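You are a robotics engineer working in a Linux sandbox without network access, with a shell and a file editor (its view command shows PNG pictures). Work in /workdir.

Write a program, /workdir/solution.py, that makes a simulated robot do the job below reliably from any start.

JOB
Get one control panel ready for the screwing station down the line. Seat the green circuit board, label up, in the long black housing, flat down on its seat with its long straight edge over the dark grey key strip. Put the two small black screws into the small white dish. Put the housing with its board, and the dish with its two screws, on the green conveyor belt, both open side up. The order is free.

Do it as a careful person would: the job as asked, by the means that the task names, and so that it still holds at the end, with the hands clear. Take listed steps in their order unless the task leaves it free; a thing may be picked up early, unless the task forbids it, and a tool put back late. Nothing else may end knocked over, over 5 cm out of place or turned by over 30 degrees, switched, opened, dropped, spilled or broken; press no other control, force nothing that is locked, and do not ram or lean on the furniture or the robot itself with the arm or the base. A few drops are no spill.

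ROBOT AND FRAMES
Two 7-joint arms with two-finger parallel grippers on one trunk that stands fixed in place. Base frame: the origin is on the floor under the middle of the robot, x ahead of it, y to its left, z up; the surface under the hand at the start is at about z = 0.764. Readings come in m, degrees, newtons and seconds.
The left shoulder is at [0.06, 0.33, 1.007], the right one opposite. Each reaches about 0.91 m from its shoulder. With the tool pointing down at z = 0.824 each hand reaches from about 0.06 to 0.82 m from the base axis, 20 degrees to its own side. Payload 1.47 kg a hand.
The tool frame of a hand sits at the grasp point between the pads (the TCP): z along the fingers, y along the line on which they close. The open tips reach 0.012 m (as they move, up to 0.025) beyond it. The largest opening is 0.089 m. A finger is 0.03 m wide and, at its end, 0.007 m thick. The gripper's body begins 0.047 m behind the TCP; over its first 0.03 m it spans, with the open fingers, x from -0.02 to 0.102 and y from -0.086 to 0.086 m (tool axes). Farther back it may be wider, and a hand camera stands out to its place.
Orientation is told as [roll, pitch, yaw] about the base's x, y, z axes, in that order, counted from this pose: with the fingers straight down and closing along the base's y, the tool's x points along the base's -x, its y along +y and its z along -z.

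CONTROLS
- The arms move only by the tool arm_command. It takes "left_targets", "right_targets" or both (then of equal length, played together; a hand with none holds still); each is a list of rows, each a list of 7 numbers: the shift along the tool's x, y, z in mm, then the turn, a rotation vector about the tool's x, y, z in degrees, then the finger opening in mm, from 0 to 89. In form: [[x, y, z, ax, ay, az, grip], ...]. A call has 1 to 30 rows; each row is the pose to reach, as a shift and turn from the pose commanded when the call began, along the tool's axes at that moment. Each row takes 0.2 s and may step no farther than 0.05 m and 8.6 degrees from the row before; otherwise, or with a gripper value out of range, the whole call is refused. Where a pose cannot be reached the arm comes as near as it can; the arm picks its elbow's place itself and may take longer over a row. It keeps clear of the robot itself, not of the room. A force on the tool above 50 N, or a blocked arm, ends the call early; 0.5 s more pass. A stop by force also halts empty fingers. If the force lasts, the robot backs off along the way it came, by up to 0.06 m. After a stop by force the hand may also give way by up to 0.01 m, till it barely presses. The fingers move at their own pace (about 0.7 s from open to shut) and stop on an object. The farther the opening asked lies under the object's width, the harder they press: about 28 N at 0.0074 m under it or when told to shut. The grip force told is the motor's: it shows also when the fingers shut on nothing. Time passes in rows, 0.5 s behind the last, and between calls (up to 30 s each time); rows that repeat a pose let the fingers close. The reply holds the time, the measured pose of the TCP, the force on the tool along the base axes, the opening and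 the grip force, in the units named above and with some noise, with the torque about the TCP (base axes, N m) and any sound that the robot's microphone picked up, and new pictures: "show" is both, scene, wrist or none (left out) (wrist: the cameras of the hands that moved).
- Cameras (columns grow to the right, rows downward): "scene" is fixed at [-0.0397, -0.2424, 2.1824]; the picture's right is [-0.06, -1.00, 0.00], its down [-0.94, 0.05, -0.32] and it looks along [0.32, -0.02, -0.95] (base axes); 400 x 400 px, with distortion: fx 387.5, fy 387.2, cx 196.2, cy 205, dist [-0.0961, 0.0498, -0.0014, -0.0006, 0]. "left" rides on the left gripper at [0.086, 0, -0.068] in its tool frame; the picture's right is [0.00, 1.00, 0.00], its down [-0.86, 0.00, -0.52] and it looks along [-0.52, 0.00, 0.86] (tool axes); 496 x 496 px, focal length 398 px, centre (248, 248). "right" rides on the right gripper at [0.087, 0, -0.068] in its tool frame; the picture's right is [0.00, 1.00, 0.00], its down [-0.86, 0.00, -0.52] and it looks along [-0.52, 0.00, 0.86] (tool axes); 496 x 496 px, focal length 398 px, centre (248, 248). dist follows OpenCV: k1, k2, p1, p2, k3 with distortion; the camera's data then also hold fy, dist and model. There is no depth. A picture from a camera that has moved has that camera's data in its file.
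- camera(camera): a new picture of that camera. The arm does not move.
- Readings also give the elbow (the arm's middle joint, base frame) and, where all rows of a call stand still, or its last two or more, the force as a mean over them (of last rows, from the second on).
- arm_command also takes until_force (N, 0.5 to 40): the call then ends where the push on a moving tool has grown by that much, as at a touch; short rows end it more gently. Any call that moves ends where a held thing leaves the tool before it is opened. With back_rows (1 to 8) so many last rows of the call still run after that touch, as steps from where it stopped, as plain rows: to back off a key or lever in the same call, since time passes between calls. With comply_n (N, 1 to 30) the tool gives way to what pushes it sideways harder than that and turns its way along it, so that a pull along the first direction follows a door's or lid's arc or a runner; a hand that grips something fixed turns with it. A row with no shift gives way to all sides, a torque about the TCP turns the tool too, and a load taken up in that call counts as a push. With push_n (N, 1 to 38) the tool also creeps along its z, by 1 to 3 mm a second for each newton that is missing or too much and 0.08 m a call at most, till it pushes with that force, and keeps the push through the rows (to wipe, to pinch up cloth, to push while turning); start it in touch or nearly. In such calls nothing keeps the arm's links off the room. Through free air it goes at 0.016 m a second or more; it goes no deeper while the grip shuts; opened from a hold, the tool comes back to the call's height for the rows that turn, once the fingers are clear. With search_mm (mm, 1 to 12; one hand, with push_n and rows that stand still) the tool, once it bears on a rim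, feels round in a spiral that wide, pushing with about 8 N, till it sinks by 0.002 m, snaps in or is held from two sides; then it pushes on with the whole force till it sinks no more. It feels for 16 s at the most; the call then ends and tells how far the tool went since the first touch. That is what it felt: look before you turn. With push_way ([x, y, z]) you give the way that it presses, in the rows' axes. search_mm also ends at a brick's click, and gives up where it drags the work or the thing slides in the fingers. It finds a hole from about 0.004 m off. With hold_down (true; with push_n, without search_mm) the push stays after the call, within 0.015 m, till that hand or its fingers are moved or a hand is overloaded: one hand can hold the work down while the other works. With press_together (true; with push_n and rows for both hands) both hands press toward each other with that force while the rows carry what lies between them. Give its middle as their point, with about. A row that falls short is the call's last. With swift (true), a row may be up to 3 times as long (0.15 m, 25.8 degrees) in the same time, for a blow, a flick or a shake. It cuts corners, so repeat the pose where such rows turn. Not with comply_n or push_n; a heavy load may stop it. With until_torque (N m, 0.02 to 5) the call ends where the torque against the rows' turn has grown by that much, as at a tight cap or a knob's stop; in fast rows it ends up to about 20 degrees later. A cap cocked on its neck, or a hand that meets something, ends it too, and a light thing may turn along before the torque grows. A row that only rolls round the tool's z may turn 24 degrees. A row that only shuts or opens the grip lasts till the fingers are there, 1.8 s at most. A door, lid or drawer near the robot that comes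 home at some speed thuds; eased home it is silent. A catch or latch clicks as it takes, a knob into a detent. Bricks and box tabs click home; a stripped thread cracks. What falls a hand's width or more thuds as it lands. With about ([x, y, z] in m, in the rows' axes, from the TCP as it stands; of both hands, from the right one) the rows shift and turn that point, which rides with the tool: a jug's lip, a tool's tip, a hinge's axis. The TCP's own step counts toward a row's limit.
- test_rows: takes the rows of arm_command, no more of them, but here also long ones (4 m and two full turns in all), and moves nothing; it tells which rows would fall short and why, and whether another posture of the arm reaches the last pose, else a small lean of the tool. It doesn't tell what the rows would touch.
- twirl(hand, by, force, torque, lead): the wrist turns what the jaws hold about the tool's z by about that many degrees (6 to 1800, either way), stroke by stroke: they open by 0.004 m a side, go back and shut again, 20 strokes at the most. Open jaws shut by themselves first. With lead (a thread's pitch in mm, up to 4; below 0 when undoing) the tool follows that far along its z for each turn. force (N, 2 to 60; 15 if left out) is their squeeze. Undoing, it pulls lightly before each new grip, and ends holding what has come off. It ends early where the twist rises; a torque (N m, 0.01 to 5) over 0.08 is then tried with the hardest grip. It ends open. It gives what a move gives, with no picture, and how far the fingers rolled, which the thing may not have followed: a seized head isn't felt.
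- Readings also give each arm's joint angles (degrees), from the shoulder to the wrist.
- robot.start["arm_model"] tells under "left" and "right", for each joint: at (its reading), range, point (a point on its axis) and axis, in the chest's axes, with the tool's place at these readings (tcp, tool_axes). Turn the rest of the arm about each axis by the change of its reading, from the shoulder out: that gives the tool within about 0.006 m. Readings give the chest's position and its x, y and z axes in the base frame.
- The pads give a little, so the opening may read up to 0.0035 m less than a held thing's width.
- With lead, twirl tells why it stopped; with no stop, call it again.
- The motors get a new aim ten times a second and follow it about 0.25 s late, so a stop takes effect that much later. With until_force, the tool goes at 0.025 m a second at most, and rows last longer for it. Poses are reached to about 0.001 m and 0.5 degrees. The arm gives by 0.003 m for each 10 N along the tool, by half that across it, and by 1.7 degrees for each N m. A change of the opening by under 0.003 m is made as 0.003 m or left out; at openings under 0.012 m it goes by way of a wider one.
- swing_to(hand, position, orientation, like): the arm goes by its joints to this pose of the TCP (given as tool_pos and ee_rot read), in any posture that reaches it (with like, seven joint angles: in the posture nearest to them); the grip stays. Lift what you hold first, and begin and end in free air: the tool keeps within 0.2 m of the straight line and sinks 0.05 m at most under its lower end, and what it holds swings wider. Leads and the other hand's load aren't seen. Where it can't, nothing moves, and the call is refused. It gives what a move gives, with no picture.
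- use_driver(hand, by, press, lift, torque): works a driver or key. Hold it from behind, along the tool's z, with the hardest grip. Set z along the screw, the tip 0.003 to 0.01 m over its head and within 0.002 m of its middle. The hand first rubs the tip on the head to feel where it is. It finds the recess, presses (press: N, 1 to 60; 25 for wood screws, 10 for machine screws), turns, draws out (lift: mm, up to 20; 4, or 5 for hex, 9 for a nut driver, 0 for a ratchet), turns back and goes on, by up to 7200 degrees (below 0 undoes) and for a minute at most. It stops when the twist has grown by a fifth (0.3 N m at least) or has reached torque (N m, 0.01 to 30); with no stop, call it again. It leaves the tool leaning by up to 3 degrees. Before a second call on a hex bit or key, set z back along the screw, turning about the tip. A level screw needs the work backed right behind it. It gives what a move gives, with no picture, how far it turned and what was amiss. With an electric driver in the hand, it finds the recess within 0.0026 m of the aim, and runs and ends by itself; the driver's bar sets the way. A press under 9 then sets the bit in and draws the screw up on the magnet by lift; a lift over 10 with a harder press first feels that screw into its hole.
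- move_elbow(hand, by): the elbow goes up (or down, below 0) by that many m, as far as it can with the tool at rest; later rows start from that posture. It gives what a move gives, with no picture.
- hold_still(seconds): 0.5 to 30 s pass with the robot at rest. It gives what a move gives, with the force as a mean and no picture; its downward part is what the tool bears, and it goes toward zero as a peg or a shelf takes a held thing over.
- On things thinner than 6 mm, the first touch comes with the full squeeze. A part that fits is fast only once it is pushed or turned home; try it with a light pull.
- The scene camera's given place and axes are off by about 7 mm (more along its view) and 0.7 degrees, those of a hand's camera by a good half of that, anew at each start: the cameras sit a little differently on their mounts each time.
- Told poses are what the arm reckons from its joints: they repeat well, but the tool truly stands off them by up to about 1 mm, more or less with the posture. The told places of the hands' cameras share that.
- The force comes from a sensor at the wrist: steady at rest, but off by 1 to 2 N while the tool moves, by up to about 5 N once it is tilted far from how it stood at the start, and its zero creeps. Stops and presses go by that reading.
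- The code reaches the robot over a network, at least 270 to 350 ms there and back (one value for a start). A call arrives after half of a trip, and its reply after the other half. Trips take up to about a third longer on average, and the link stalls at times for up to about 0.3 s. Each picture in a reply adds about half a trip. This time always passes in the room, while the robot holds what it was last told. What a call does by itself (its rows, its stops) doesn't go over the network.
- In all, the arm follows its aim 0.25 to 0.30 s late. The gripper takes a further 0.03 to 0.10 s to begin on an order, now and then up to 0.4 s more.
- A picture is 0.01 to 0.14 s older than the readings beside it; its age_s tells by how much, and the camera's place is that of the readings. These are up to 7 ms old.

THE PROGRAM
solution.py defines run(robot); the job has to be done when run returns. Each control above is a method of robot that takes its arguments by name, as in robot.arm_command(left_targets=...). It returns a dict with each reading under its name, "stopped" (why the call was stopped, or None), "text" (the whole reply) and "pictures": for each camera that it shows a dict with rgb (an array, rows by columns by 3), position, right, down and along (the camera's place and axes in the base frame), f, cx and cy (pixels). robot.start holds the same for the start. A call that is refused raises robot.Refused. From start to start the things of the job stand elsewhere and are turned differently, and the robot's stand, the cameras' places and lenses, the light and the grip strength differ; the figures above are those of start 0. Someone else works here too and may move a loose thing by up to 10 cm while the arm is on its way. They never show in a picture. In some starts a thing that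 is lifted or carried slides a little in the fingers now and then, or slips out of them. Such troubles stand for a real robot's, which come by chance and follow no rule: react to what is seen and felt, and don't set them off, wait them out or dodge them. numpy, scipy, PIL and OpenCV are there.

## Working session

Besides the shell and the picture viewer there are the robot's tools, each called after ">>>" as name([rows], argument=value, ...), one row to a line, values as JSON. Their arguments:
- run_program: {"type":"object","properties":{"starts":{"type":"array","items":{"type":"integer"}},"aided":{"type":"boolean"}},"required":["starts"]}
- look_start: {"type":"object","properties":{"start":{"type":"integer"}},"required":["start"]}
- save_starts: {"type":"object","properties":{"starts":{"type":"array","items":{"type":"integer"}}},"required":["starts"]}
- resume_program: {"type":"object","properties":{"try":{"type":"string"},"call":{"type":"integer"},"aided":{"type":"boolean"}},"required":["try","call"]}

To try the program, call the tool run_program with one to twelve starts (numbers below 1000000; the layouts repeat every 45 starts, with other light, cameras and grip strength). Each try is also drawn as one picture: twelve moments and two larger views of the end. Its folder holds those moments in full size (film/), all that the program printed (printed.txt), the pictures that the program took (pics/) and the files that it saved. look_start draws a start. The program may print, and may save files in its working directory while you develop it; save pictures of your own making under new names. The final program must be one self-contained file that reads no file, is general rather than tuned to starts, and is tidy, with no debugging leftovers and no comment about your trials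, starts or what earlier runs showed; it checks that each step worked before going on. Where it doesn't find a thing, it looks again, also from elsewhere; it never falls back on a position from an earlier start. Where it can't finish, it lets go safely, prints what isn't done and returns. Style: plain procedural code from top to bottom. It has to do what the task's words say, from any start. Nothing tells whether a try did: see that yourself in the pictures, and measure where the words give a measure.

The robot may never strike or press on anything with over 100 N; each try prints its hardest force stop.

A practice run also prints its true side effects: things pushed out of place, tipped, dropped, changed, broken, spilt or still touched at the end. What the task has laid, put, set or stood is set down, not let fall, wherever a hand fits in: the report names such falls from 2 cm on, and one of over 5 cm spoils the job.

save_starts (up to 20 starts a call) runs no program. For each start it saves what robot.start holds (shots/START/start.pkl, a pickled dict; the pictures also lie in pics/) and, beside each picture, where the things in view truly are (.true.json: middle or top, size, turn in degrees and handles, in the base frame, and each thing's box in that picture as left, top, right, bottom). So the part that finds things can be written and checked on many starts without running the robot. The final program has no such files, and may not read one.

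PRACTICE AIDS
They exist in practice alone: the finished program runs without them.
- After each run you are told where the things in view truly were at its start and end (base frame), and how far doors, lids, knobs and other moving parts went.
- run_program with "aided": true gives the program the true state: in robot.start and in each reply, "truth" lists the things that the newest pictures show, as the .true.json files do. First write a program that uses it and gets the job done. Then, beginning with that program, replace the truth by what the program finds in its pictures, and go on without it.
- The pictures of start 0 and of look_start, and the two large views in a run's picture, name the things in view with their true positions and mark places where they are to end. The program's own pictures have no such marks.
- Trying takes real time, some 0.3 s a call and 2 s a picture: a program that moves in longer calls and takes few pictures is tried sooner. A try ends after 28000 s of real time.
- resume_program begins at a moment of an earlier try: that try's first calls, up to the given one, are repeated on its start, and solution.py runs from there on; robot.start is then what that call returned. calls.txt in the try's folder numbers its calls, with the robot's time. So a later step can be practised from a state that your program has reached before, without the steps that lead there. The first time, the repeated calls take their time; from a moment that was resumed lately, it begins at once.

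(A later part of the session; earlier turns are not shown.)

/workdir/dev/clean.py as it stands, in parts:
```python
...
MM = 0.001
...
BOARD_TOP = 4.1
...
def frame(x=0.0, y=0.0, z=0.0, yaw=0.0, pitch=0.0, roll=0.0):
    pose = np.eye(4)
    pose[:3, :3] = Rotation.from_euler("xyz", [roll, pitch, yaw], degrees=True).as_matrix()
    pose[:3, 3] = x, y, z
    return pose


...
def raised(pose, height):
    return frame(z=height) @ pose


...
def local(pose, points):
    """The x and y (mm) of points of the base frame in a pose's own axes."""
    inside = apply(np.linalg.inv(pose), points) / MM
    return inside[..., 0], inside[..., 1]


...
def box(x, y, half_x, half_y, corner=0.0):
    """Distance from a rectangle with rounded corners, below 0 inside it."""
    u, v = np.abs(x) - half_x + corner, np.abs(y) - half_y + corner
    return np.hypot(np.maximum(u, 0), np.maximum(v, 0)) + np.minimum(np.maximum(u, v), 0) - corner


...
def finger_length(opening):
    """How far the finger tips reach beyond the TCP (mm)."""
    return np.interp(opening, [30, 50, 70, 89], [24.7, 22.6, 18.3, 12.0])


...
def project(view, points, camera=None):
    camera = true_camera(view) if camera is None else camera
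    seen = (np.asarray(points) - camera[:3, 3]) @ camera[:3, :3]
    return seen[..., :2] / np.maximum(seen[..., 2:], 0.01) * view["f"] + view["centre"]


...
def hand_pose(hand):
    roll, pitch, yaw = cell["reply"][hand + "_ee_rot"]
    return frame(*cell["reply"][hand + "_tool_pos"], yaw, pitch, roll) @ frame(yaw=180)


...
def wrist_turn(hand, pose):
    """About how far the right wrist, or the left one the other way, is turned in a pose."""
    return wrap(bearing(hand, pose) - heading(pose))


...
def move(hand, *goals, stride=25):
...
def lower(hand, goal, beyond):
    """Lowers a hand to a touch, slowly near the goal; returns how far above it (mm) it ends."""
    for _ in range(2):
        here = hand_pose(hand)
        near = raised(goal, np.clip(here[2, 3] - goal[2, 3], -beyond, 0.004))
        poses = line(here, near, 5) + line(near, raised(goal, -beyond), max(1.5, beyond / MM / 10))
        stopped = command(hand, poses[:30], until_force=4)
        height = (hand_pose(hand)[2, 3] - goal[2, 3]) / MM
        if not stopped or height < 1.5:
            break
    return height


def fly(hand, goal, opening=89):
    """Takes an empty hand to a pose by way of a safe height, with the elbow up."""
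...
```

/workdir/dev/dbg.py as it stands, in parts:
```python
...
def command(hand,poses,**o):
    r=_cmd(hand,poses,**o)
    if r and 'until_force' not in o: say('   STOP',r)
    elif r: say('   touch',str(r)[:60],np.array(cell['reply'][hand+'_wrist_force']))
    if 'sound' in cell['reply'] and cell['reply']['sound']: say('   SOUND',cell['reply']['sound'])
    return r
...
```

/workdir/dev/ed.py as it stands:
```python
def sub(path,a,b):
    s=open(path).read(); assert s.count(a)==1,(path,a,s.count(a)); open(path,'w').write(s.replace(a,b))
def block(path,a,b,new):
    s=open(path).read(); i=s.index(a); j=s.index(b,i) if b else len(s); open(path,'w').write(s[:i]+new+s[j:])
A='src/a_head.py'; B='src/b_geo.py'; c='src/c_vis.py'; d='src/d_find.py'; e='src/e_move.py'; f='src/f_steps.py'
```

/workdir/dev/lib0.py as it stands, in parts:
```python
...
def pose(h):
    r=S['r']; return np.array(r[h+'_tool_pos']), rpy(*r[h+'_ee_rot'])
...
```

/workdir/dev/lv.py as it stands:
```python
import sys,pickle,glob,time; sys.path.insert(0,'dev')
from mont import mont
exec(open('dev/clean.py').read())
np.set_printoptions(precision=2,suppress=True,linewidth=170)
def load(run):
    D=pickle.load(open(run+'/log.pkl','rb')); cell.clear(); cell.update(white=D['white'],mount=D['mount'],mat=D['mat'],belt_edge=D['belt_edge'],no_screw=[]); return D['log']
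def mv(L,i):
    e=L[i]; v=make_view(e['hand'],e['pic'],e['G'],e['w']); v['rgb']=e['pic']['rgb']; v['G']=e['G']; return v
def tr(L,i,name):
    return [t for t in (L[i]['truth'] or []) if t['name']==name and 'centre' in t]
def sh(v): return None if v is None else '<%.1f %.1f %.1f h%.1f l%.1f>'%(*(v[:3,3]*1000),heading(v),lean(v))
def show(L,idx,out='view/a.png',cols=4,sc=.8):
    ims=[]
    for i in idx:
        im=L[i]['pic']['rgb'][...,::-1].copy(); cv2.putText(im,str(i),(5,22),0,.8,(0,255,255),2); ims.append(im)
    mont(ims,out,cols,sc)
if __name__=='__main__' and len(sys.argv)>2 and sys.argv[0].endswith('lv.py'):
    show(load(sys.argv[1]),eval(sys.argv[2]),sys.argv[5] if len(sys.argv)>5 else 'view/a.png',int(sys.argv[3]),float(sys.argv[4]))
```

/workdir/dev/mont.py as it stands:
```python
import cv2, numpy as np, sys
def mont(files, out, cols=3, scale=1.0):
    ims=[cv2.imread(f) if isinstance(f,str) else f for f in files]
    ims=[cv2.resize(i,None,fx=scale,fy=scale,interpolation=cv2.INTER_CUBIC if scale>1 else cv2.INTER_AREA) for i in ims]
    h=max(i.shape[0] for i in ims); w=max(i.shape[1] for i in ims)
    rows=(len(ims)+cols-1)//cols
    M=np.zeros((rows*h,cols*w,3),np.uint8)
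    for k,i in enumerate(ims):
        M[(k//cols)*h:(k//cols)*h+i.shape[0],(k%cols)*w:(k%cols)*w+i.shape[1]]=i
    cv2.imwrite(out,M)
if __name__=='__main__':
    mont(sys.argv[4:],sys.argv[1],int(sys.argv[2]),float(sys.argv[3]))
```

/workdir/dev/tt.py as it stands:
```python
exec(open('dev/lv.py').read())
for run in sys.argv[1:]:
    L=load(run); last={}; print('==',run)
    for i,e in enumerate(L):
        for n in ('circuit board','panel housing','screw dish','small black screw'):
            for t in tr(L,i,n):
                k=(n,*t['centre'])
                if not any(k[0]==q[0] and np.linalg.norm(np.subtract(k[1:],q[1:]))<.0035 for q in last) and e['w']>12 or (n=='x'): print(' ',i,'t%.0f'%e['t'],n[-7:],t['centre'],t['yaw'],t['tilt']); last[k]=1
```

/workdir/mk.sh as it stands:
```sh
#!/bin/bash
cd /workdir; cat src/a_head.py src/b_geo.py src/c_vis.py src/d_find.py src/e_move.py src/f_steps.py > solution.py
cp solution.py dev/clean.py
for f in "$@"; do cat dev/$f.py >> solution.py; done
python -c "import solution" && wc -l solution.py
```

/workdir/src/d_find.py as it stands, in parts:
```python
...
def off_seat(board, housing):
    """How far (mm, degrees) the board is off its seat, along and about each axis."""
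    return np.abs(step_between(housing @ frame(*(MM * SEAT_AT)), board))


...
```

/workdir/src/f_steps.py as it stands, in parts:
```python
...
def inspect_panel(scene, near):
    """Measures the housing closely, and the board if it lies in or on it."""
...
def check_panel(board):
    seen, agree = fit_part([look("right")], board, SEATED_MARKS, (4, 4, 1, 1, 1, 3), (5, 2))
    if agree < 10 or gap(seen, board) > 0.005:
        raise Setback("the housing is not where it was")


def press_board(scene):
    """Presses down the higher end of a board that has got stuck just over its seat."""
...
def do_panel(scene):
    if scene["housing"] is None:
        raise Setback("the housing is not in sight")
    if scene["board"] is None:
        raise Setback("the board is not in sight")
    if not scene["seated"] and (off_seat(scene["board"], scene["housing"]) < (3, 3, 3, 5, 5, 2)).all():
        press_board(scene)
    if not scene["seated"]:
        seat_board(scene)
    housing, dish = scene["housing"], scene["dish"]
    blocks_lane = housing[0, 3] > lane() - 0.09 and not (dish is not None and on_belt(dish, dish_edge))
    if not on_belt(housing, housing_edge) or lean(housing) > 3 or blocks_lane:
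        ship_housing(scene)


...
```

```bash
cd /workdir && cat > /tmp/e6.py <<'E'
exec(open('dev/ed.py').read())
block(f,'def press_board','def ship_housing','''def press_board(scene):
    """Presses down the higher end of a board that has got stuck just over its seat."""
    board = scene["board"]
    end = max((board @ frame(0.009, y, MM * (BOARD_TOP + finger_length(0))) for y in (-0.066, 0.066)),
              key=lambda pose: pose[2, 3])
    goal = min((end @ frame(yaw=turn) for turn in (0, 180)), key=lambda pose: abs(wrist_turn("right", pose)))
    fly("right", raised(goal, 0.05), 0)
    check_panel(board)
    move("right", raised(goal, 0.02))
    if lower("right", goal, 0.004) < 4:
        # The arm gives by 3 mm for each 10 N.
        command("right", [raised(hand_pose("right"), -MM * depth) for depth in (2, 4, 6, 8, *[9] * 12, 6, 3, 0)])
    move("right", raised(goal, 0.04), stride=12)
    inspect_panel(scene, scene["housing"])


''')
E
python /tmp/e6.py && cat > dev/stop1.py <<'E'

def fill_dish(scene): raise KeyError('enough')
E
./mk.sh dbg preset stop1
```

```text
1284 solution.py
```

>>> resume_program(try="017_start21", call=88, aided=true)

```text
start 21: the program ran to its end; ended at 477 s after 145 calls; force stops 0; side effects: none; picture: runs/022_start21/film.png
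truly, at the start (base frame, m): circuit board middle [0.564, 0.127, 0.765], turned -165.0 degrees; board seat top [0.421, -0.298, 0.772], turned -90.0 degrees; screw dish top [0.628, -0.317, 0.762], turned 110.0 degrees; small black screw middle [0.578, -0.351, 0.762], turned 47.0 degrees; panel housing middle [0.419, -0.299, 0.775], turned -90.0 degrees; conveyor belt middle [0.285, -0.836, 0.728], turned -90.0 degrees; screw dish middle [0.628, -0.317, 0.769], turned 110.0 degrees; screwdriver bit middle [0.466, -0.528, 0.771], turned to -0.0 degrees (shut 0.0, open 360.0); torque ring middle [0.499, -0.528, 0.771], turned to -0.0 degrees (shut -90.0, open 90.0); screwdriver trigger middle [0.558, -0.53, 0.795], turned to -0.0 degrees (shut 0.0, open 9.0); electric screwdriver middle [0.593, -0.528, 0.771], turned -90.0 degrees; silicone key strip middle [0.44, -0.299, 0.767], turned -90.0 degrees; direction switch middle [0.665, -0.535, 0.791], slid to 0.005 (shut -0.005, open 0.005); broad dust brush middle [0.661, -0.09, 0.768], turned 92.0 degrees; silicone key strip middle [0.537, 0.217, 0.768], turned -2.0 degrees; lot card middle [0.416, 0.25, 0.761], turned -90.0 degrees
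truly, at the end (base frame, m): circuit board middle [0.278, -0.763, 0.781], turned -89.0 degrees; board seat top [0.279, -0.763, 0.776], turned -90.0 degrees; screw dish top [0.628, -0.317, 0.762], turned 110.0 degrees; panel housing middle [0.277, -0.764, 0.779], turned -90.0 degrees; conveyor belt middle [0.285, -0.836, 0.728], turned -90.0 degrees; screw dish middle [0.628, -0.317, 0.769], turned 110.0 degrees; screwdriver bit middle [0.466, -0.528, 0.771], turned to -0.0 degrees (shut 0.0, open 360.0); torque ring middle [0.499, -0.528, 0.771], turned to -0.0 degrees (shut -90.0, open 90.0); lot card middle [0.416, 0.25, 0.761], turned -90.0 degrees; screwdriver trigger middle [0.558, -0.53, 0.795], turned to -0.0 degrees (shut 0.0, open 9.0); silicone key strip middle [0.543, 0.283, 0.768], turned -3.0 degrees; feed lead middle [0.098, -0.556, 0.553]; silicone key strip middle [0.539, 0.261, 0.768], turned -3.0 degrees; electric screwdriver middle [0.593, -0.528, 0.771], turned -90.0 degrees; key strip tray middle [0.54, 0.25, 0.771], turned -92.0 degrees; silicone key strip middle [0.543, 0.239, 0.768], turned -1.0 degrees
truly, parts that move: screwdriver bit turns from 0 (shut) to 360 (open) degrees: -0 at the start, -0 to -0 on the way, -0 at the end; torque ring turns from -90 (shut) to 90 (open) degrees: -0 at the start, -0 to -0 on the way, -0 at the end; screwdriver trigger turns from 0 (shut) to 9 (open) degrees: -0 at the start, -0 to -0 on the way, -0 at the end; direction switch slides from -5 (shut) to 5 (open) mm: 5 at the start, 5 to 5 on the way, 5 at the end; tester power switch turns from -12 (shut) to 12 (open) degrees: -12 at the start, -12 to -12 on the way, -12 at the end; tester lid turns from 0 (shut) to 100 (open) degrees: -0 at the start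, -0 to -0 on the way, -0 at the end; screwdriver speed dial turns from -45 (shut) to 45 (open) degrees: 45 at the start, 45 to 45 on the way, 45 at the end; supply power switch turns from -12 (shut) to 12 (open) degrees: 12 at the start, 12 to 12 on the way, 12 at the end
Setback: the housing is not where it was
Traceback (most recent call last):
  File "solution.py", line 1270, in run
    try: _run(robot)
         ~~~~^^^^^^^
  File "solution.py", line 1212, in run
    if attempt(work, number):
       ~~~~~~~^^^^^^^^^^^^^^
  File "solution.py", line 1200, in attempt
    step(*arguments)
    ~~~~^^^^^^^^^^^^
  File "solution.py", line 1282, in work
    _work(number)
    ~~~~~^^^^^^^^
  File "solution.py", line 1189, in work
    task(scene)
    ~~~~^^^^^^^
  File "solution.py", line 1284, in fill_dish
    def fill_dish(scene): raise KeyError('enough')
                          ^^^^^^^^^^^^^^^^^^^^^^^^
KeyError: 'enough'

t 477.2 pics 39
```

```bash
cd /workdir && grep -E "!!|STOP|SOUND|>> (press|pick_|survey|take)|SEAT|lower|grip right 0" runs/022_start21/trace.txt | cut -c1-190 | sed 's/(right hand): //'
```

```text
 192.8 >> survey 0
 223.7    SEAT [ 2.03 -0.28 13.05 -2.81 -1.47  0.09] 153 False
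 223.7 >> press_board {..}
 230.5    grip right 0 0.0 19.7
 239.8    lower right <414.7 -417.3 805.5 h0.2 l3.8> 0.004 -> -1.73
 261.3    SEAT [ 1.99 -0.32 12.65 -1.96 -1.74 -0.03] 152 False
 261.3 >> pick_board right <406.8 -352.8 772.5 h0.1 l3.0>
 276.6    lower right <401.2 -402.5 802.7 h0.1 l2.7> 0.003 -> 0.542
 277.6 >> take right board <407.0 -353.1 772.3 h0.1 l2.7> 0 4.5 10
 279.1    grip right 0 6.7 27.3
 284.0 !! seat_board Setback('the housing is not where it was')
 289.5    lower right <402.2 -403.1 804.2 h0.3 l0.5> 0.02 -> 2.1
 297.7 >> survey 1
 328.9    SEAT [-0.39  0.38 14.04 -2.25  0.88 -1.96] 149 False
 328.9 >> press_board {..}
 335.2    grip right 0 0.0 20.7
 344.8    lower right <416.4 -416.6 805.3 h-0.1 l2.3> 0.004 -> -1.48
 366.3    SEAT [ 0.55  1.48 14.   -0.36  3.   -1.9 ] 144 False
 366.3 >> pick_board right <408.4 -350.7 773.9 h-0.0 l2.5>
 381.2    lower right <404.9 -401.0 803.2 h0.1 l2.9> 0.003 -> 0.524
 382.3 >> take right board <408.4 -350.8 773.8 h0.1 l2.9> 0 4.5 10
 384.2    grip right 0 7.2 27.9
 396.5    lower right <405.1 -403.5 801.2 h2.3 l0.3> 0.004 -> 4.39
 408.7    lower right <400.2 -403.0 803.3 h2.4 l4.8> 0.004 -> 3.94
 421.2    lower right <400.4 -403.8 802.9 h2.5 l4.9> 0.004 -> 1.22
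 422.3    SEAT [ 0.72  0.18 13.27 -0.08  0.04 -0.02] 26 True
 441.2    SEAT [ 0.64 -0.28 12.01 -0.03 -0.32 -0.03] 152 True
 459.4    lower right <405.7 -351.2 784.0 h-87.8 l0.1> 0 -> -0.513
 460.4 >> take right housing <405.7 -351.2 760.0 h2.2 l0.1> 50 65 74
 474.1    lower right <277.4 -760.4 787.7 h-90.0 l0.2> 0.025 -> 0.413
```

```bash
cd /workdir && cat > /tmp/e7.py <<'E'
exec(open('dev/ed.py').read())
sub(f,"(2, 4, 6, 8, *[9] * 12, 6, 3, 0)","(3, 6, 8, *[10] * 24, 6, 3, 0)")
sub(f,'''    if not scene["seated"] and (off_seat(scene["board"], scene["housing"]) < (3, 3, 3, 5, 5, 2)).all():
        press_board(scene)
''','''    for _ in range(2):
        if not scene["seated"] and (off_seat(scene["board"], scene["housing"]) < (3, 3, 3, 5, 5, 1.5)).all():
            press_board(scene)
''')
E
python /tmp/e7.py && ./mk.sh dbg
```

```text
1275 solution.py
```

>>> run_program(starts=[24,31,32,33,34,35,36], aided=true)

```text
start 24: the program ran to its end; ended at 434 s after 213 calls; force stops 0; side effects: none; picture: runs/023_start24/film.png
truly, at the start (base frame, m): circuit board middle [0.528, 0.089, 0.765], turned 7.0 degrees; board seat top [0.471, -0.248, 0.772], turned -90.0 degrees; screw dish top [0.595, -0.404, 0.762], turned -175.0 degrees; panel housing middle [0.469, -0.249, 0.775], turned -90.0 degrees; conveyor belt middle [0.335, -0.786, 0.728], turned -90.0 degrees; screw dish middle [0.595, -0.404, 0.769], turned -175.0 degrees; screwdriver bit middle [0.516, -0.478, 0.771], turned to -0.0 degrees (shut 0.0, open 360.0); torque ring middle [0.549, -0.478, 0.771], turned to -0.0 degrees (shut -90.0, open 90.0); screwdriver trigger middle [0.608, -0.48, 0.795], turned to -0.0 degrees (shut 0.0, open 9.0); electric screwdriver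 middle [0.643, -0.478, 0.771], turned -90.0 degrees; silicone key strip middle [0.49, -0.249, 0.767], turned -90.0 degrees; direction switch middle [0.715, -0.484, 0.791], slid to 0.005 (shut -0.005, open 0.005)
truly, at the end (base frame, m): circuit board middle [0.33, -0.71, 0.781], turned -90.0 degrees; board seat top [0.331, -0.71, 0.776], turned -90.0 degrees; screw dish top [0.46, -0.642, 0.766], turned 91.0 degrees; small black screw middle [0.457, -0.627, 0.77], turned 24.0 degrees; panel housing middle [0.329, -0.711, 0.779], turned -90.0 degrees; conveyor belt middle [0.335, -0.786, 0.728], turned -90.0 degrees; screw dish middle [0.46, -0.642, 0.773], turned 91.0 degrees; screwdriver bit middle [0.516, -0.478, 0.771], turned to -0.0 degrees (shut 0.0, open 360.0); lot card middle [0.466, 0.3, 0.761], turned -90.0 degrees; torque ring middle [0.549, -0.478, 0.771], turned to -0.0 degrees (shut -90.0, open 90.0); screwdriver trigger middle [0.608, -0.48, 0.795], turned to -0.0 degrees (shut 0.0, open 9.0); silicone key strip middle [0.593, 0.333, 0.768], turned -3.0 degrees; silicone key strip middle [0.589, 0.311, 0.768], turned -3.0 degrees; key strip tray middle [0.59, 0.3, 0.771], turned -92.0 degrees; silicone key strip middle [0.593, 0.289, 0.768], turned -1.0 degrees; electric screwdriver middle [0.643, -0.478, 0.771], turned -90.0 degrees
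truly, parts that move: screwdriver bit turns from 0 (shut) to 360 (open) degrees: -0 at the start, -0 to -0 on the way, -0 at the end; torque ring turns from -90 (shut) to 90 (open) degrees: -0 at the start, -0 to -0 on the way, -0 at the end; screwdriver trigger turns from 0 (shut) to 9 (open) degrees: -0 at the start, -0 to -0 on the way, -0 at the end; direction switch slides from -5 (shut) to 5 (open) mm: 5 at the start, 5 to 5 on the way, 5 at the end; tester power switch turns from -12 (shut) to 12 (open) degrees: -12 at the start, -12 to -12 on the way, -12 at the end; test button slides from 0 (shut) to 4 (open) mm: -0 at the start, -0 to -0 on the way, -0 at the end; tester lid turns from 0 (shut) to 100 (open) degrees: -0 at the start, -0 to -0 on the way, -0 at the end; screwdriver speed dial turns from -45 (shut) to 45 (open) degrees: 45 at the start, 45 to 45 on the way, 45 at the end
Setback: the fingers did not get hold of the board
Setback: the fingers did not get down beside the screw
The panel and its screws are on the belt.
t 434.0 pics 52

start 31: the program ran to its end; ended at 400 s after 199 calls; force stops 0; side effects: none; picture: runs/023_start31/film.png
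truly, at the start (base frame, m): circuit board middle [0.445, -0.034, 0.765], turned 158.0 degrees; board seat top [0.421, -0.248, 0.772], turned -90.0 degrees; small black screw middle [0.56, -0.146, 0.762], turned -52.0 degrees; screw dish top [0.585, -0.331, 0.762], turned -76.0 degrees; small black screw middle [0.583, -0.121, 0.762], turned -169.0 degrees; panel housing middle [0.419, -0.249, 0.775], turned -90.0 degrees; conveyor belt middle [0.285, -0.786, 0.728], turned -90.0 degrees; screw dish middle [0.585, -0.331, 0.769], turned -76.0 degrees; screwdriver bit middle [0.466, -0.478, 0.771], turned to -0.0 degrees (shut 0.0, open 360.0); screwdriver trigger middle [0.558, -0.48, 0.795], turned to -0.0 degrees (shut 0.0, open 9.0); torque ring middle [0.499, -0.478, 0.771], turned to -0.0 degrees (shut -90.0, open 90.0); broad dust brush middle [0.661, -0.04, 0.768], turned 92.0 degrees; electric screwdriver middle [0.593, -0.478, 0.771], turned -90.0 degrees; direction switch middle [0.665, -0.484, 0.791], slid to 0.005 (shut -0.005, open 0.005); silicone key strip middle [0.44, -0.249, 0.767], turned -90.0 degrees; silicone key strip middle [0.543, 0.289, 0.768], turned -1.0 degrees
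truly, at the end (base frame, m): circuit board middle [0.285, -0.716, 0.781], turned -89.0 degrees; board seat top [0.285, -0.717, 0.776], turned -90.0 degrees; small black screw middle [0.412, -0.662, 0.77], turned -177.0 degrees; small black screw middle [0.412, -0.635, 0.77], turned 18.0 degrees; panel housing middle [0.283, -0.718, 0.779], turned -90.0 degrees; conveyor belt middle [0.285, -0.786, 0.728], turned -90.0 degrees; screw dish middle [0.413, -0.647, 0.773], turned -90.0 degrees; screwdriver bit middle [0.466, -0.478, 0.771], turned to -0.0 degrees (shut 0.0, open 360.0); torque ring middle [0.499, -0.478, 0.771], turned to -0.0 degrees (shut -90.0, open 90.0); lot card middle [0.416, 0.3, 0.761], turned -90.0 degrees; silicone key strip middle [0.304, -0.718, 0.771], turned -90.0 degrees; screwdriver trigger middle [0.558, -0.48, 0.795], turned to -0.0 degrees (shut 0.0, open 9.0); silicone key strip middle [0.543, 0.333, 0.768], turned -3.0 degrees; silicone key strip middle [0.539, 0.311, 0.768], turned -3.0 degrees; electric screwdriver middle [0.593, -0.478, 0.771], turned -90.0 degrees; key strip tray middle [0.54, 0.3, 0.771], turned -92.0 degrees
truly, parts that move: screwdriver bit turns from 0 (shut) to 360 (open) degrees: -0 at the start, -0 to -0 on the way, -0 at the end; screwdriver trigger turns from 0 (shut) to 9 (open) degrees: -0 at the start, -0 to -0 on the way, -0 at the end; torque ring turns from -90 (shut) to 90 (open) degrees: -0 at the start, -0 to -0 on the way, -0 at the end; direction switch slides from -5 (shut) to 5 (open) mm: 5 at the start, 5 to 5 on the way, 5 at the end; tester power switch turns from -12 (shut) to 12 (open) degrees: -12 at the start, -12 to -12 on the way, -12 at the end; test button slides from 0 (shut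) to 4 (open) mm: -0 at the start, -0 to -0 on the way, -0 at the end; screwdriver speed dial turns from -45 (shut) to 45 (open) degrees: 45 at the start, 45 to 45 on the way, 45 at the end; supply power switch turns from -12 (shut) to 12 (open) degrees: 12 at the start, 12 to 12 on the way, 12 at the end
Setback: the right hand was stopped in row 1 (right hand): the held thing left the tool; the commanded pose is now the measured one
Setback: the right hand was stopped in row 9 (right hand): the held thing left the tool; the commanded pose is now the measured one
The panel and its screws are on the belt.
t 399.6 pics 52

start 32: the program ran to its end; ended at 282 s after 138 calls; force stops 0; side effects: none; picture: runs/023_start32/film.png
truly, at the start (base frame, m): circuit board middle [0.532, -0.031, 0.765], turned -72.0 degrees; board seat top [0.471, -0.298, 0.772], turned -90.0 degrees; screw dish top [0.606, -0.326, 0.762], turned -71.0 degrees; small black screw middle [0.646, -0.212, 0.762], turned 98.0 degrees; panel housing middle [0.469, -0.299, 0.775], turned -90.0 degrees; conveyor belt middle [0.335, -0.836, 0.728], turned -90.0 degrees; screw dish middle [0.606, -0.326, 0.769], turned -71.0 degrees; screwdriver bit middle [0.516, -0.528, 0.771], turned to -0.0 degrees (shut 0.0, open 360.0); torque ring middle [0.549, -0.528, 0.771], turned to -0.0 degrees (shut -90.0, open 90.0); screwdriver trigger middle [0.608, -0.53, 0.795], turned to -0.0 degrees (shut 0.0, open 9.0); silicone key strip middle [0.49, -0.299, 0.767], turned -90.0 degrees; broad dust brush middle [0.711, -0.09, 0.768], turned 92.0 degrees; electric screwdriver middle [0.643, -0.528, 0.771], turned -90.0 degrees; silicone key strip middle [0.587, 0.217, 0.768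], turned -2.0 degrees; silicone key strip middle [0.593, 0.239, 0.768], turned -1.0 degrees; lot card middle [0.466, 0.25, 0.761], turned -90.0 degrees
truly, at the end (base frame, m): circuit board middle [0.331, -0.758, 0.781], turned -91.0 degrees; board seat top [0.33, -0.759, 0.776], turned -90.0 degrees; screw dish top [0.459, -0.688, 0.766], turned -90.0 degrees; small black screw middle [0.462, -0.699, 0.77], turned -20.0 degrees; panel housing middle [0.328, -0.76, 0.779], turned -90.0 degrees; conveyor belt middle [0.335, -0.836, 0.728], turned -90.0 degrees; screw dish middle [0.459, -0.688, 0.773], turned -90.0 degrees; screwdriver bit middle [0.516, -0.528, 0.771], turned to -0.0 degrees (shut 0.0, open 360.0); torque ring middle [0.549, -0.528, 0.771], turned to -0.0 degrees (shut -90.0, open 90.0); screwdriver trigger middle [0.608, -0.53, 0.795], turned to -0.0 degrees (shut 0.0, open 9.0); lot card middle [0.466, 0.25, 0.761], turned -90.0 degrees; electric screwdriver middle [0.643, -0.528, 0.771], turned -90.0 degrees; silicone key strip middle [0.593, 0.283, 0.768], turned -3.0 degrees; silicone key strip middle [0.589, 0.261, 0.768], turned -3.0 degrees; key strip tray middle [0.59, 0.25, 0.771], turned -92.0 degrees; silicone key strip middle [0.593, 0.239, 0.768], turned -1.0 degrees
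truly, parts that move: screwdriver bit turns from 0 (shut) to 360 (open) degrees: -0 at the start, -0 to -0 on the way, -0 at the end; torque ring turns from -90 (shut) to 90 (open) degrees: -0 at the start, -0 to -0 on the way, -0 at the end; screwdriver trigger turns from 0 (shut) to 9 (open) degrees: -0 at the start, -0 to -0 on the way, -0 at the end; test button slides from 0 (shut) to 4 (open) mm: -0 at the start, -0 to -0 on the way, -0 at the end; tester power switch turns from -12 (shut) to 12 (open) degrees: -12 at the start, -12 to -12 on the way, -12 at the end; direction switch slides from -5 (shut) to 5 (open) mm: 5 at the start, 5 to 5 on the way, 5 at the end; counter reset button slides from 0 (shut) to 4 (open) mm: -0 at the start, -0 to -0 on the way, -0 at the end; screwdriver speed dial turns from -45 (shut) to 45 (open) degrees: 45 at the start, 45 to 45 on the way, 45 at the end
The panel and its screws are on the belt.
t 282.3 pics 32

start 33: the program ran to its end; ended at 280 s after 137 calls; force stops 0; side effects: none; picture: runs/023_start33/film.png
truly, at the start (base frame, m): circuit board middle [0.533, 0.12, 0.765], turned -176.0 degrees; board seat top [0.471, -0.248, 0.772], turned -90.0 degrees; screw dish top [0.609, -0.201, 0.762], turned -93.0 degrees; panel housing middle [0.469, -0.249, 0.775], turned -90.0 degrees; conveyor belt middle [0.335, -0.786, 0.728], turned -90.0 degrees; screw dish middle [0.609, -0.201, 0.769], turned -93.0 degrees; screwdriver bit middle [0.516, -0.478, 0.771], turned to -0.0 degrees (shut 0.0, open 360.0); torque ring middle [0.549, -0.478, 0.771], turned to -0.0 degrees (shut -90.0, open 90.0); screwdriver trigger middle [0.608, -0.48, 0.795], turned to -0.0 degrees (shut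 0.0, open 9.0); electric screwdriver middle [0.643, -0.478, 0.771], turned -90.0 degrees; silicone key strip middle [0.49, -0.249, 0.767], turned -90.0 degrees; direction switch middle [0.715, -0.485, 0.791], slid to 0.005 (shut -0.005, open 0.005); broad dust brush middle [0.711, -0.04, 0.768], turned 92.0 degrees; silicone key strip middle [0.587, 0.267, 0.768], turned -2.0 degrees; lot card middle [0.466, 0.3, 0.761], turned -90.0 degrees; silicone key strip middle [0.593, 0.289, 0.768], turned -1.0 degrees
truly, at the end (base frame, m): circuit board middle [0.335, -0.714, 0.781], turned -90.0 degrees; board seat top [0.335, -0.713, 0.776], turned -90.0 degrees; screw dish top [0.464, -0.642, 0.766], turned -90.0 degrees; panel housing middle [0.333, -0.714, 0.779], turned -90.0 degrees; conveyor belt middle [0.335, -0.786, 0.728], turned -90.0 degrees; screw dish middle [0.464, -0.642, 0.773], turned -90.0 degrees; silicone key strip middle [0.354, -0.714, 0.771], turned -90.0 degrees; screwdriver bit middle [0.516, -0.478, 0.771], turned to -0.0 degrees (shut 0.0, open 360.0); lot card middle [0.466, 0.3, 0.761], turned -90.0 degrees; torque ring middle [0.549, -0.478, 0.771], turned to -0.0 degrees (shut -90.0, open 90.0); screwdriver trigger middle [0.608, -0.48, 0.795], turned to -0.0 degrees (shut 0.0, open 9.0); silicone key strip middle [0.593, 0.333, 0.768], turned -3.0 degrees; silicone key strip middle [0.589, 0.311, 0.768], turned -3.0 degrees; key strip tray middle [0.59, 0.3, 0.771], turned -92.0 degrees; silicone key strip middle [0.593, 0.289, 0.768], turned -1.0 degrees; electric screwdriver middle [0.643, -0.478, 0.771], turned -90.0 degrees
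truly, parts that move: screwdriver bit turns from 0 (shut) to 360 (open) degrees: -0 at the start, -0 to -0 on the way, -0 at the end; torque ring turns from -90 (shut) to 90 (open) degrees: -0 at the start, -0 to -0 on the way, -0 at the end; screwdriver trigger turns from 0 (shut) to 9 (open) degrees: -0 at the start, -0 to -0 on the way, -0 at the end; direction switch slides from -5 (shut) to 5 (open) mm: 5 at the start, 5 to 5 on the way, 5 at the end; tester power switch turns from -12 (shut) to 12 (open) degrees: -12 at the start, -12 to -12 on the way, -12 at the end; test button slides from 0 (shut) to 4 (open) mm: -0 at the start, -0 to -0 on the way, -0 at the end; tester lid turns from 0 (shut) to 100 (open) degrees: -0 at the start, -0 to -0 on the way, -0 at the end; counter reset button slides from 0 (shut) to 4 (open) mm: -0 at the start, -0 to -0 on the way, -0 at the end
The panel and its screws are on the belt.
t 279.7 pics 32

start 34: the program ran to its end; ended at 914 s after 375 calls; force stops 0; side effects: none; picture: runs/023_start34/film.png
truly, at the start (base frame, m): circuit board middle [0.462, 0.064, 0.765], turned -178.0 degrees; board seat top [0.421, -0.248, 0.772], turned -90.0 degrees; screw dish top [0.56, -0.297, 0.762], turned 15.0 degrees; small black screw middle [0.573, -0.059, 0.762], turned 5.0 degrees; panel housing middle [0.419, -0.249, 0.775], turned -90.0 degrees; conveyor belt middle [0.285, -0.786, 0.728], turned -90.0 degrees; screw dish middle [0.56, -0.297, 0.769], turned 15.0 degrees; silicone key strip middle [0.44, -0.249, 0.767], turned -90.0 degrees; broad dust brush middle [0.661, -0.04, 0.768], turned 92.0 degrees; screwdriver bit middle [0.466, -0.478, 0.771], turned to -0.0 degrees (shut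 0.0, open 360.0); torque ring middle [0.499, -0.478, 0.771], turned to -0.0 degrees (shut -90.0, open 90.0); screwdriver trigger middle [0.558, -0.48, 0.795], turned to -0.0 degrees (shut 0.0, open 9.0); electric screwdriver middle [0.593, -0.478, 0.771], turned -90.0 degrees; direction switch middle [0.665, -0.484, 0.791], slid to 0.005 (shut -0.005, open 0.005); screwdriver cord middle [0.774, -0.194, 0.757]; tester power switch middle [0.801, 0.107, 0.808], turned to -12.0 degrees (shut -12.0, open 12.0)
truly, at the end (base frame, m): circuit board middle [0.282, -0.715, 0.781], turned -90.0 degrees; board seat top [0.282, -0.715, 0.776], turned -90.0 degrees; screw dish top [0.411, -0.643, 0.766], turned -90.0 degrees; small black screw middle [0.412, -0.628, 0.77], turned 174.0 degrees; panel housing middle [0.28, -0.716, 0.779], turned -90.0 degrees; conveyor belt middle [0.285, -0.786, 0.728], turned -90.0 degrees; screw dish middle [0.411, -0.643, 0.773], turned -90.0 degrees; screwdriver bit middle [0.466, -0.478, 0.771], turned to -0.0 degrees (shut 0.0, open 360.0); torque ring middle [0.499, -0.478, 0.771], turned to -0.0 degrees (shut -90.0, open 90.0); lot card middle [0.416, 0.3, 0.761], turned -90.0 degrees; silicone key strip middle [0.301, -0.716, 0.771], turned -90.0 degrees; screwdriver trigger middle [0.558, -0.48, 0.795], turned to -0.0 degrees (shut 0.0, open 9.0); silicone key strip middle [0.543, 0.333, 0.768], turned -3.0 degrees; silicone key strip middle [0.539, 0.311, 0.768], turned -3.0 degrees; key strip tray middle [0.54, 0.3, 0.771], turned -92.0 degrees; electric screwdriver middle [0.593, -0.478, 0.771], turned -90.0 degrees
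truly, parts that move: screwdriver bit turns from 0 (shut) to 360 (open) degrees: -0 at the start, -0 to -0 on the way, -0 at the end; torque ring turns from -90 (shut) to 90 (open) degrees: -0 at the start, -0 to -0 on the way, -0 at the end; screwdriver trigger turns from 0 (shut) to 9 (open) degrees: -0 at the start, -0 to -0 on the way, -0 at the end; direction switch slides from -5 (shut) to 5 (open) mm: 5 at the start, 5 to 5 on the way, 5 at the end; tester power switch turns from -12 (shut) to 12 (open) degrees: -12 at the start, -12 to -12 on the way, -12 at the end; tester lid turns from 0 (shut) to 100 (open) degrees: -0 at the start, -0 to -0 on the way, -0 at the end; screwdriver speed dial turns from -45 (shut) to 45 (open) degrees: 45 at the start, 45 to 45 on the way, 45 at the end; supply power switch turns from -12 (shut) to 12 (open) degrees: 12 at the start, 12 to 12 on the way, 12 at the end
Setback: a screw is not in sight
Setback: a screw is not in sight
Setback: a screw is not in sight
Setback: a screw is not in sight
Setback: a screw is not in sight
Setback: the two screws are not in the dish
Setback: a screw is not in sight
Setback: a screw is not in sight
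Setback: a screw is not in sight
Setback: a screw is not in sight
Setback: a screw is not in sight
Setback: the two screws are not in the dish
Setback: a screw is not in sight
Setback: a screw is not in sight
Setback: a screw is not in sight
Setback: a screw is not in sight
Not done: the two screws are not in the dish
t 913.5 pics 151

start 35: the program ran to its end; ended at 330 s after 161 calls; force stops 0; side effects: none; picture: runs/023_start35/film.png
truly, at the start (base frame, m): circuit board middle [0.574, 0.106, 0.765], turned -9.0 degrees; board seat top [0.471, -0.298, 0.772], turned -90.0 degrees; small black screw middle [0.488, -0.057, 0.762], turned 107.0 degrees; screw dish top [0.609, -0.323, 0.762], turned 85.0 degrees; panel housing middle [0.469, -0.299, 0.775], turned -90.0 degrees; conveyor belt middle [0.335, -0.836, 0.728], turned -90.0 degrees; screw dish middle [0.609, -0.323, 0.769], turned 85.0 degrees; screwdriver bit middle [0.516, -0.528, 0.771], turned to -0.0 degrees (shut 0.0, open 360.0); torque ring middle [0.549, -0.528, 0.771], turned to -0.0 degrees (shut -90.0, open 90.0); screwdriver trigger middle [0.608, -0.53, 0.795], turned to -0.0 degrees (shut 0.0, open 9.0); silicone key strip middle [0.49, -0.299, 0.767], turned -90.0 degrees; electric screwdriver middle [0.643, -0.528, 0.771], turned -90.0 degrees; direction switch middle [0.715, -0.535, 0.791], slid to 0.005 (shut -0.005, open 0.005); silicone key strip middle [0.587, 0.217, 0.768], turned -2.0 degrees; broad dust brush middle [0.711, -0.09, 0.768], turned 92.0 degrees; lot card middle [0.466, 0.25, 0.761], turned -90.0 degrees
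truly, at the end (base frame, m): circuit board middle [0.329, -0.77, 0.781], turned -90.0 degrees; board seat top [0.329, -0.77, 0.776], turned -90.0 degrees; small black screw middle [0.459, -0.685, 0.77], turned 154.0 degrees; screw dish top [0.457, -0.7, 0.766], turned 90.0 degrees; small black screw middle [0.459, -0.716, 0.77], turned -1.0 degrees; panel housing middle [0.327, -0.771, 0.779], turned -90.0 degrees; conveyor belt middle [0.335, -0.836, 0.728], turned -90.0 degrees; screw dish middle [0.457, -0.7, 0.773], turned 90.0 degrees; screwdriver bit middle [0.516, -0.528, 0.771], turned to -0.0 degrees (shut 0.0, open 360.0); torque ring middle [0.549, -0.528, 0.771], turned to -0.0 degrees (shut -90.0, open 90.0); screwdriver trigger middle [0.608, -0.53, 0.795], turned to -0.0 degrees (shut 0.0, open 9.0); lot card middle [0.466, 0.25, 0.761], turned -90.0 degrees; electric screwdriver middle [0.643, -0.528, 0.771], turned -90.0 degrees; silicone key strip middle [0.593, 0.283, 0.768], turned -3.0 degrees; silicone key strip middle [0.589, 0.261, 0.768], turned -3.0 degrees; key strip tray middle [0.59, 0.25, 0.771], turned -92.0 degrees
truly, parts that move: screwdriver bit turns from 0 (shut) to 360 (open) degrees: -0 at the start, -0 to -0 on the way, -0 at the end; torque ring turns from -90 (shut) to 90 (open) degrees: -0 at the start, -0 to -0 on the way, -0 at the end; screwdriver trigger turns from 0 (shut) to 9 (open) degrees: -0 at the start, -0 to -0 on the way, -0 at the end; direction switch slides from -5 (shut) to 5 (open) mm: 5 at the start, 5 to 5 on the way, 5 at the end; test button slides from 0 (shut) to 4 (open) mm: -0 at the start, -0 to -0 on the way, -0 at the end; tester power switch turns from -12 (shut) to 12 (open) degrees: -12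 at the start, -12 to -12 on the way, -12 at the end; screwdriver speed dial turns from -45 (shut) to 45 (open) degrees: 45 at the start, 45 to 45 on the way, 45 at the end; supply power switch turns from -12 (shut) to 12 (open) degrees: 12 at the start, 12 to 12 on the way, 12 at the end
The panel and its screws are on the belt.
t 329.5 pics 37

start 36: the program ran to its end; ended at 427 s after 197 calls; force stops 0; side effects: none; picture: runs/023_start36/film.png
truly, at the start (base frame, m): circuit board middle [0.399, 0.022, 0.765], turned 64.0 degrees; board seat top [0.371, -0.298, 0.772], turned -90.0 degrees; small black screw middle [0.454, -0.27, 0.762], turned 0.0 degrees; screw dish top [0.532, -0.343, 0.762], turned 85.0 degrees; small black screw middle [0.489, -0.259, 0.762], turned -145.0 degrees; panel housing middle [0.369, -0.299, 0.775], turned -90.0 degrees; conveyor belt middle [0.235, -0.836, 0.728], turned -90.0 degrees; screw dish middle [0.532, -0.343, 0.769], turned 85.0 degrees; screwdriver trigger middle [0.508, -0.53, 0.795], turned to -0.0 degrees (shut 0.0, open 9.0); screwdriver bit middle [0.416, -0.528, 0.771], turned to -0.0 degrees (shut 0.0, open 360.0); torque ring middle [0.449, -0.528, 0.771], turned to -0.0 degrees (shut -90.0, open 90.0); electric screwdriver middle [0.543, -0.528, 0.771], turned -90.0 degrees; direction switch middle [0.615, -0.534, 0.791], slid to 0.005 (shut -0.005, open 0.005); broad dust brush middle [0.611, -0.09, 0.768], turned 92.0 degrees; silicone key strip middle [0.39, -0.299, 0.767], turned -90.0 degrees; silicone key strip middle [0.487, 0.217, 0.768], turned -2.0 degrees
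truly, at the end (base frame, m): circuit board middle [0.237, -0.765, 0.781], turned -90.0 degrees; board seat top [0.238, -0.765, 0.776], turned -90.0 degrees; small black screw middle [0.365, -0.712, 0.77], turned 23.0 degrees; screw dish top [0.365, -0.695, 0.766], turned 90.0 degrees; small black screw middle [0.363, -0.682, 0.77], turned 23.0 degrees; panel housing middle [0.236, -0.766, 0.779], turned -90.0 degrees; conveyor belt middle [0.235, -0.836, 0.728], turned -90.0 degrees; screw dish middle [0.365, -0.695, 0.773], turned 90.0 degrees; screwdriver bit middle [0.416, -0.528, 0.771], turned to -0.0 degrees (shut 0.0, open 360.0); torque ring middle [0.449, -0.528, 0.771], turned to -0.0 degrees (shut -90.0, open 90.0); screwdriver trigger middle [0.508, -0.53, 0.795], turned to -0.0 degrees (shut 0.0, open 9.0); electric screwdriver middle [0.543, -0.528, 0.771], turned -90.0 degrees; lot card middle [0.366, 0.25, 0.761], turned -90.0 degrees; silicone key strip middle [0.493, 0.283, 0.768], turned -3.0 degrees; silicone key strip middle [0.489, 0.261, 0.768], turned -3.0 degrees; silicone key strip middle [0.257, -0.766, 0.771], turned -90.0 degrees
truly, parts that move: screwdriver trigger turns from 0 (shut) to 9 (open) degrees: -0 at the start, -0 to -0 on the way, -0 at the end; screwdriver bit turns from 0 (shut) to 360 (open) degrees: -0 at the start, -0 to -0 on the way, -0 at the end; torque ring turns from -90 (shut) to 90 (open) degrees: -0 at the start, -0 to -0 on the way, -0 at the end; direction switch slides from -5 (shut) to 5 (open) mm: 5 at the start, 5 to 5 on the way, 5 at the end; test button slides from 0 (shut) to 4 (open) mm: -0 at the start, -0 to -0 on the way, -0 at the end; tester power switch turns from -12 (shut) to 12 (open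) degrees: -12 at the start, -12 to -12 on the way, -12 at the end; tester lid turns from 0 (shut) to 100 (open) degrees: -0 at the start, -0 to -0 on the way, -0 at the end; counter reset button slides from 0 (shut) to 4 (open) mm: -0 at the start, -0 to -0 on the way, -0 at the end
Setback: the board is not seated in the housing
Setback: the board is not seated in the housing
The panel and its screws are on the belt.
t 426.9 pics 59
```

```bash
cd /workdir && python dev/tt.py runs/023_start34 | grep screw | head; grep -m4 loose_screws runs/023_start34/trace.txt; grep -E "SEAT|!!" runs/023_start36/trace.txt | cut -c1-110; grep -E "!!|pick_screw|>> pick_board|grip (left|right) 0|lower" runs/023_start24/trace.txt | cut -c1-150 | grep -v "!! \(fill\|seat\|bring\|take\)"; python dev/lv.py runs/023_start34 '[0,1,2]' 3 1
```

```text
  0 t12 k screw [0.573, -0.059, 0.762] 5.0 79
  2 t19 k screw [0.575, -0.457, 0.765] 134.0 124
  21 t184 k screw [0.545, -0.3, 0.766] -82.0 79
  63 t437 k screw [0.412, -0.628, 0.77] 174.0 79
  39.0    loose_screws -> [<574.6 -59.2 760.0 h99.7 l0.0>]
 216.9    loose_screws -> []
 260.7    loose_screws -> []
 305.4    loose_screws -> []
  76.8    SEAT [ 0.77  0.32 12.25 -0.08 -0.09  0.11] 33 True
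  95.2    SEAT [ 1.24  0.01 12.41  0.06 -0.24 -0.1 ] 148 True
 285.1    SEAT [ 1.03  0.28 11.21 -0.56  1.99 -0.27] 124 False
 323.6    SEAT [ 1.06  0.3  11.15 -0.34  1.6  -0.16] 138 True
 354.8    SEAT [ 1.06  0.31 11.25 -0.52  2.42 -0.26] 129 False
 392.0    SEAT [ 0.97  0.29 11.47 -0.53  0.67 -0.14] 127 True
 420.6    SEAT [ 0.61  0.24 10.81 -0.86  1.38 -0.15] 144 True
  37.3 >> pick_board right <524.0 88.0 760.0 h100.0 l0.0>
  55.8    lower right <578.8 86.5 788.6 h97.2 l0.0> 0.003 -> -4
  58.5    grip right 0 0.0 23.0
  60.1 !! pick_board Setback('the fingers did not get hold of the board')
  96.5 >> pick_board right <540.0 0.0 760.0 h88.0 l0.0>
 114.5    lower right <591.2 -6.3 788.6 h88.8 l0.0> 0.003 -> -0.1
 117.1    grip right 0 7.2 27.9
 130.6    lower right <462.7 -299.2 801.9 h-0.2 l1.3> 0.004 -> 0.579
 169.4    lower right <468.1 -250.3 784.3 h-89.9 l0.3> 0 -> 0.894
 185.6    lower right <328.3 -712.4 789.0 h-89.9 l0.2> 0.025 -> 2.5
 204.1 >> pick_screw left <674.4 61.4 760.0 h64.9 l0.0> <666.6 63.5 784.7 h-15.1 l0.0> <593.8 -406.8 759.6 h-84.7 l0.0>
 217.4    lower left <666.6 63.5 784.7 h-15.1 l0.0> 0.005 -> 7
 217.4 !! pick_screw Setback('the fingers did not get down beside the screw')
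 269.2 >> pick_screw left <674.7 61.5 760.0 h66.0 l0.0> <663.7 62.3 784.7 h-4.0 l0.0> <594.2 -406.5 759.5 h-84.8 l0.0>
 281.7    lower left <663.7 62.3 784.7 h-4.0 l0.0> 0.005 -> 1.1
 284.1    grip left 0 5.1 26.1
 291.3    lower left <598.0 14.0 784.7 h-4.0 l0.0> 0.01 -> 4.8
 304.6 >> pick_screw right <589.7 17.1 760.0 h81.1 l0.0> <589.7 17.1 784.7 h81.1 l0.0> <594.2 -406.5 759.5 h-84.8 l0.0>
 315.8    lower right <590.4 17.8 784.7 h81.1 l0.0> 0.005 -> -0.1
 318.7    grip right 0 5.1 26.5
 329.7    lower right <579.1 -407.9 787.4 h5.3 l0.0> 0.004 -> 0.921
 343.7 >> pick_screw right <620.1 -326.6 760.0 h85.5 l0.0> <620.1 -326.6 784.7 h85.5 l0.0> <594.1 -406.7 759.5 h-84.7 l0.0>
 355.3    lower right <620.7 -326.4 784.7 h85.5 l0.0> 0.005 -> -0.2
 357.8    grip right 0 5.1 26.9
 368.5    lower right <609.1 -405.1 787.4 h5.5 l0.1> 0.004 -> 0.97
 392.1    lower right <593.9 -406.6 783.8 h5.5 l0.2> 0 -> 0.186
 407.0    lower right <457.9 -641.9 787.9 h-90.0 l0.4> 0.025 -> 0.614
```

View /workdir/view/a.png

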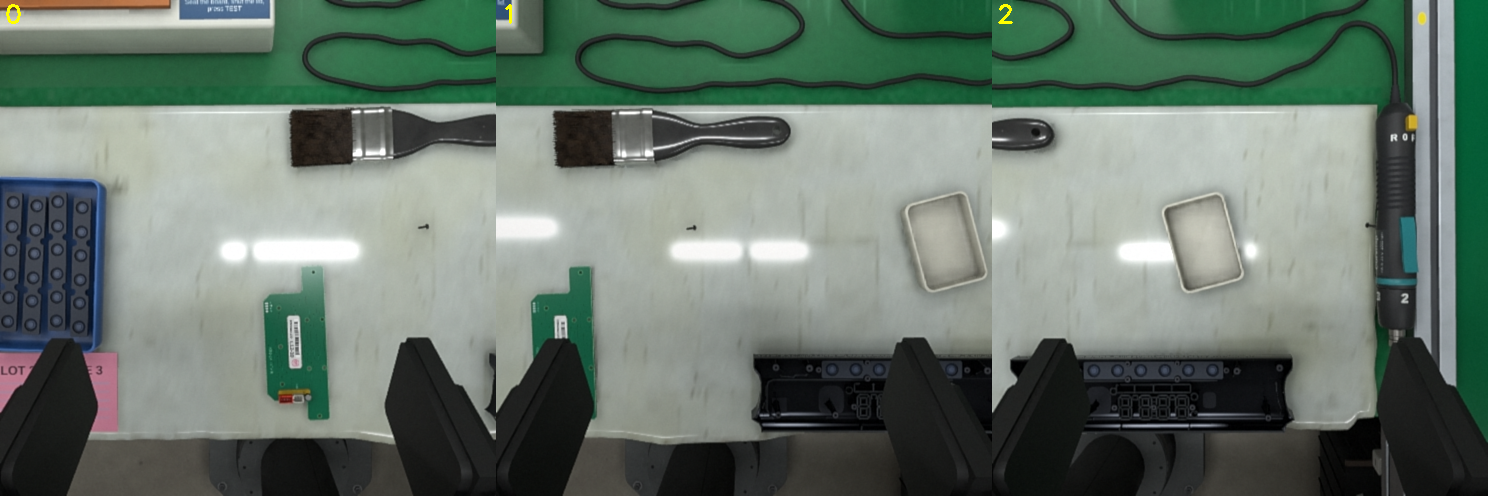

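```bash
cd /workdir && python - <<'E'
exec(open('dev/lv.py').read().split("if __name__")[0])
import os,re
L=load('runs/023_start34'); P=np.array([.575,-.457,.765]); ims=[]
for i,e in enumerate(L[:80]):
    v=mv(L,i); p=project(v,P)
    if (p>30).all() and (p<466).all() and len(ims)<8:
        x,y=p.astype(int); im=cv2.resize(v['rgb'][y-30:y+30,x-30:x+30,::-1],None,fx=5,fy=5,interpolation=cv2.INTER_CUBIC); cv2.putText(im,'%d %s'%(i,np.round(v['camera'][:3,3],2)),(5,15),0,.5,(0,255,255),1); ims.append(im)
mont(ims,'view/a.png',4,1)
print([t for t in L[2]['truth'] if 'screw' in t['name'] and 'dish' not in t['name']])
S={}
for r in sorted(glob.glob('runs/*/log.pkl')):
    s=int(re.search(r'start(\d+)',r).group(1))%45
    if s in S and len(S[s])==2: continue
    try: LL=pickle.load(open(r,'rb'))['log']
    except Exception: continue
    if not LL or LL[0]['t']>30: continue
    got=[]; oth={}
    for e in LL[:7]:
        for t in e['truth'] or []:
            if 'centre' not in t: continue
            if t['name']=='small black screw':
                if all(np.linalg.norm(np.subtract(t['centre'],g['centre']))>.005 for g in got): got.append(t)
            elif t['name'] in('broad dust brush','electric screwdriver','screw dish','panel housing','circuit board','key strip tray'): oth.setdefault(t['name'],t)
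    o=[]
    for g in got:
        ds=[(box(*local(frame(*t['centre'],t['yaw']),np.array(g['centre'])),t['size'][0]*500,t['size'][1]*500),n) for n,t in oth.items() if n!='electric screwdriver']
        if 'electric screwdriver' in oth: ds.append(((g['centre'][1]-oth['electric screwdriver']['centre'][1])*1000-17,'driver'))
        dd,n=min(ds); o.append((round(float(dd)),n.split()[-1],g['tilt']))
    S[s]=o
print(sorted(set(range(45))-set(S)),[s for s in S if len(S[s])<2]); print({s:[x for x in o if x[0]<22 or x[2]!=79] for s,o in sorted(S.items()) if any(x[0]<22 or x[2]!=79 for x in o)})
E
```

```text
[{'name': 'small black screw', 'centre': [0.575, -0.457, 0.765], 'size': [0.006, 0.006, 0.01], 'yaw': 134.0, 'tilt': 124, 'foot_top_z': [0.759, 0.771]}, {'name': 'small black screw', 'centre': [0.573, -0.059, 0.762], 'size': [0.006, 0.006, 0.01], 'yaw': 5.0, 'tilt': 79, 'foot_top_z': [0.758, 0.766]}, {'name': 'screwdriver trigger', 'centre': [0.558, -0.48, 0.795], 'handles': [[0.541, -0.48, 0.799]], 'moves': 'turns', 'axis': [0.0, -1.0, -0.07], 'pivot': [0.58, -0.479, 0.791], 'now': -0.0, 'shut_open': [0.0, 9.0]}, {'name': 'screwdriver bit', 'centre': [0.466, -0.478, 0.771], 'moves': 'turns', 'axis': [1.0, 0.0, 0.0], 'pivot': [0.463, -0.478, 0.771], 'now': -0.0, 'shut_open': [0.0, 360.0]}, {'name': 'electric screwdriver', 'centre': [0.593, -0.478, 0.771], 'size': [0.036, 0.036, 0.228], 'yaw': -90.0, 'tilt': 90, 'foot_top_z': [0.752, 0.79]}]
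[22, 26, 37, 38, 39, 40, 41, 42, 43, 44] []
{7: [(15, 'brush', 79)], 8: [(48, 'dish', 129)], 9: [(21, 'housing', 79)], 10: [(23, 'brush', 80)], 11: [(3, 'housing', 79)], 12: [(21, 'housing', 79)], 13: [(76, 'dish', 156), (66, 'driver', 80)], 14: [(77, 'dish', 80)], 15: [(72, 'dish', 80)], 16: [(78, 'brush', 80), (17, 'housing', 79)], 20: [(54, 'dish', 80)], 23: [(6, 'housing', 80)], 24: [(8, 'brush', 79)], 25: [(1, 'board', 79)], 27: [(55, 'brush', 80)], 29: [(18, 'housing', 79)], 34: [(4, 'driver', 124)]}
```

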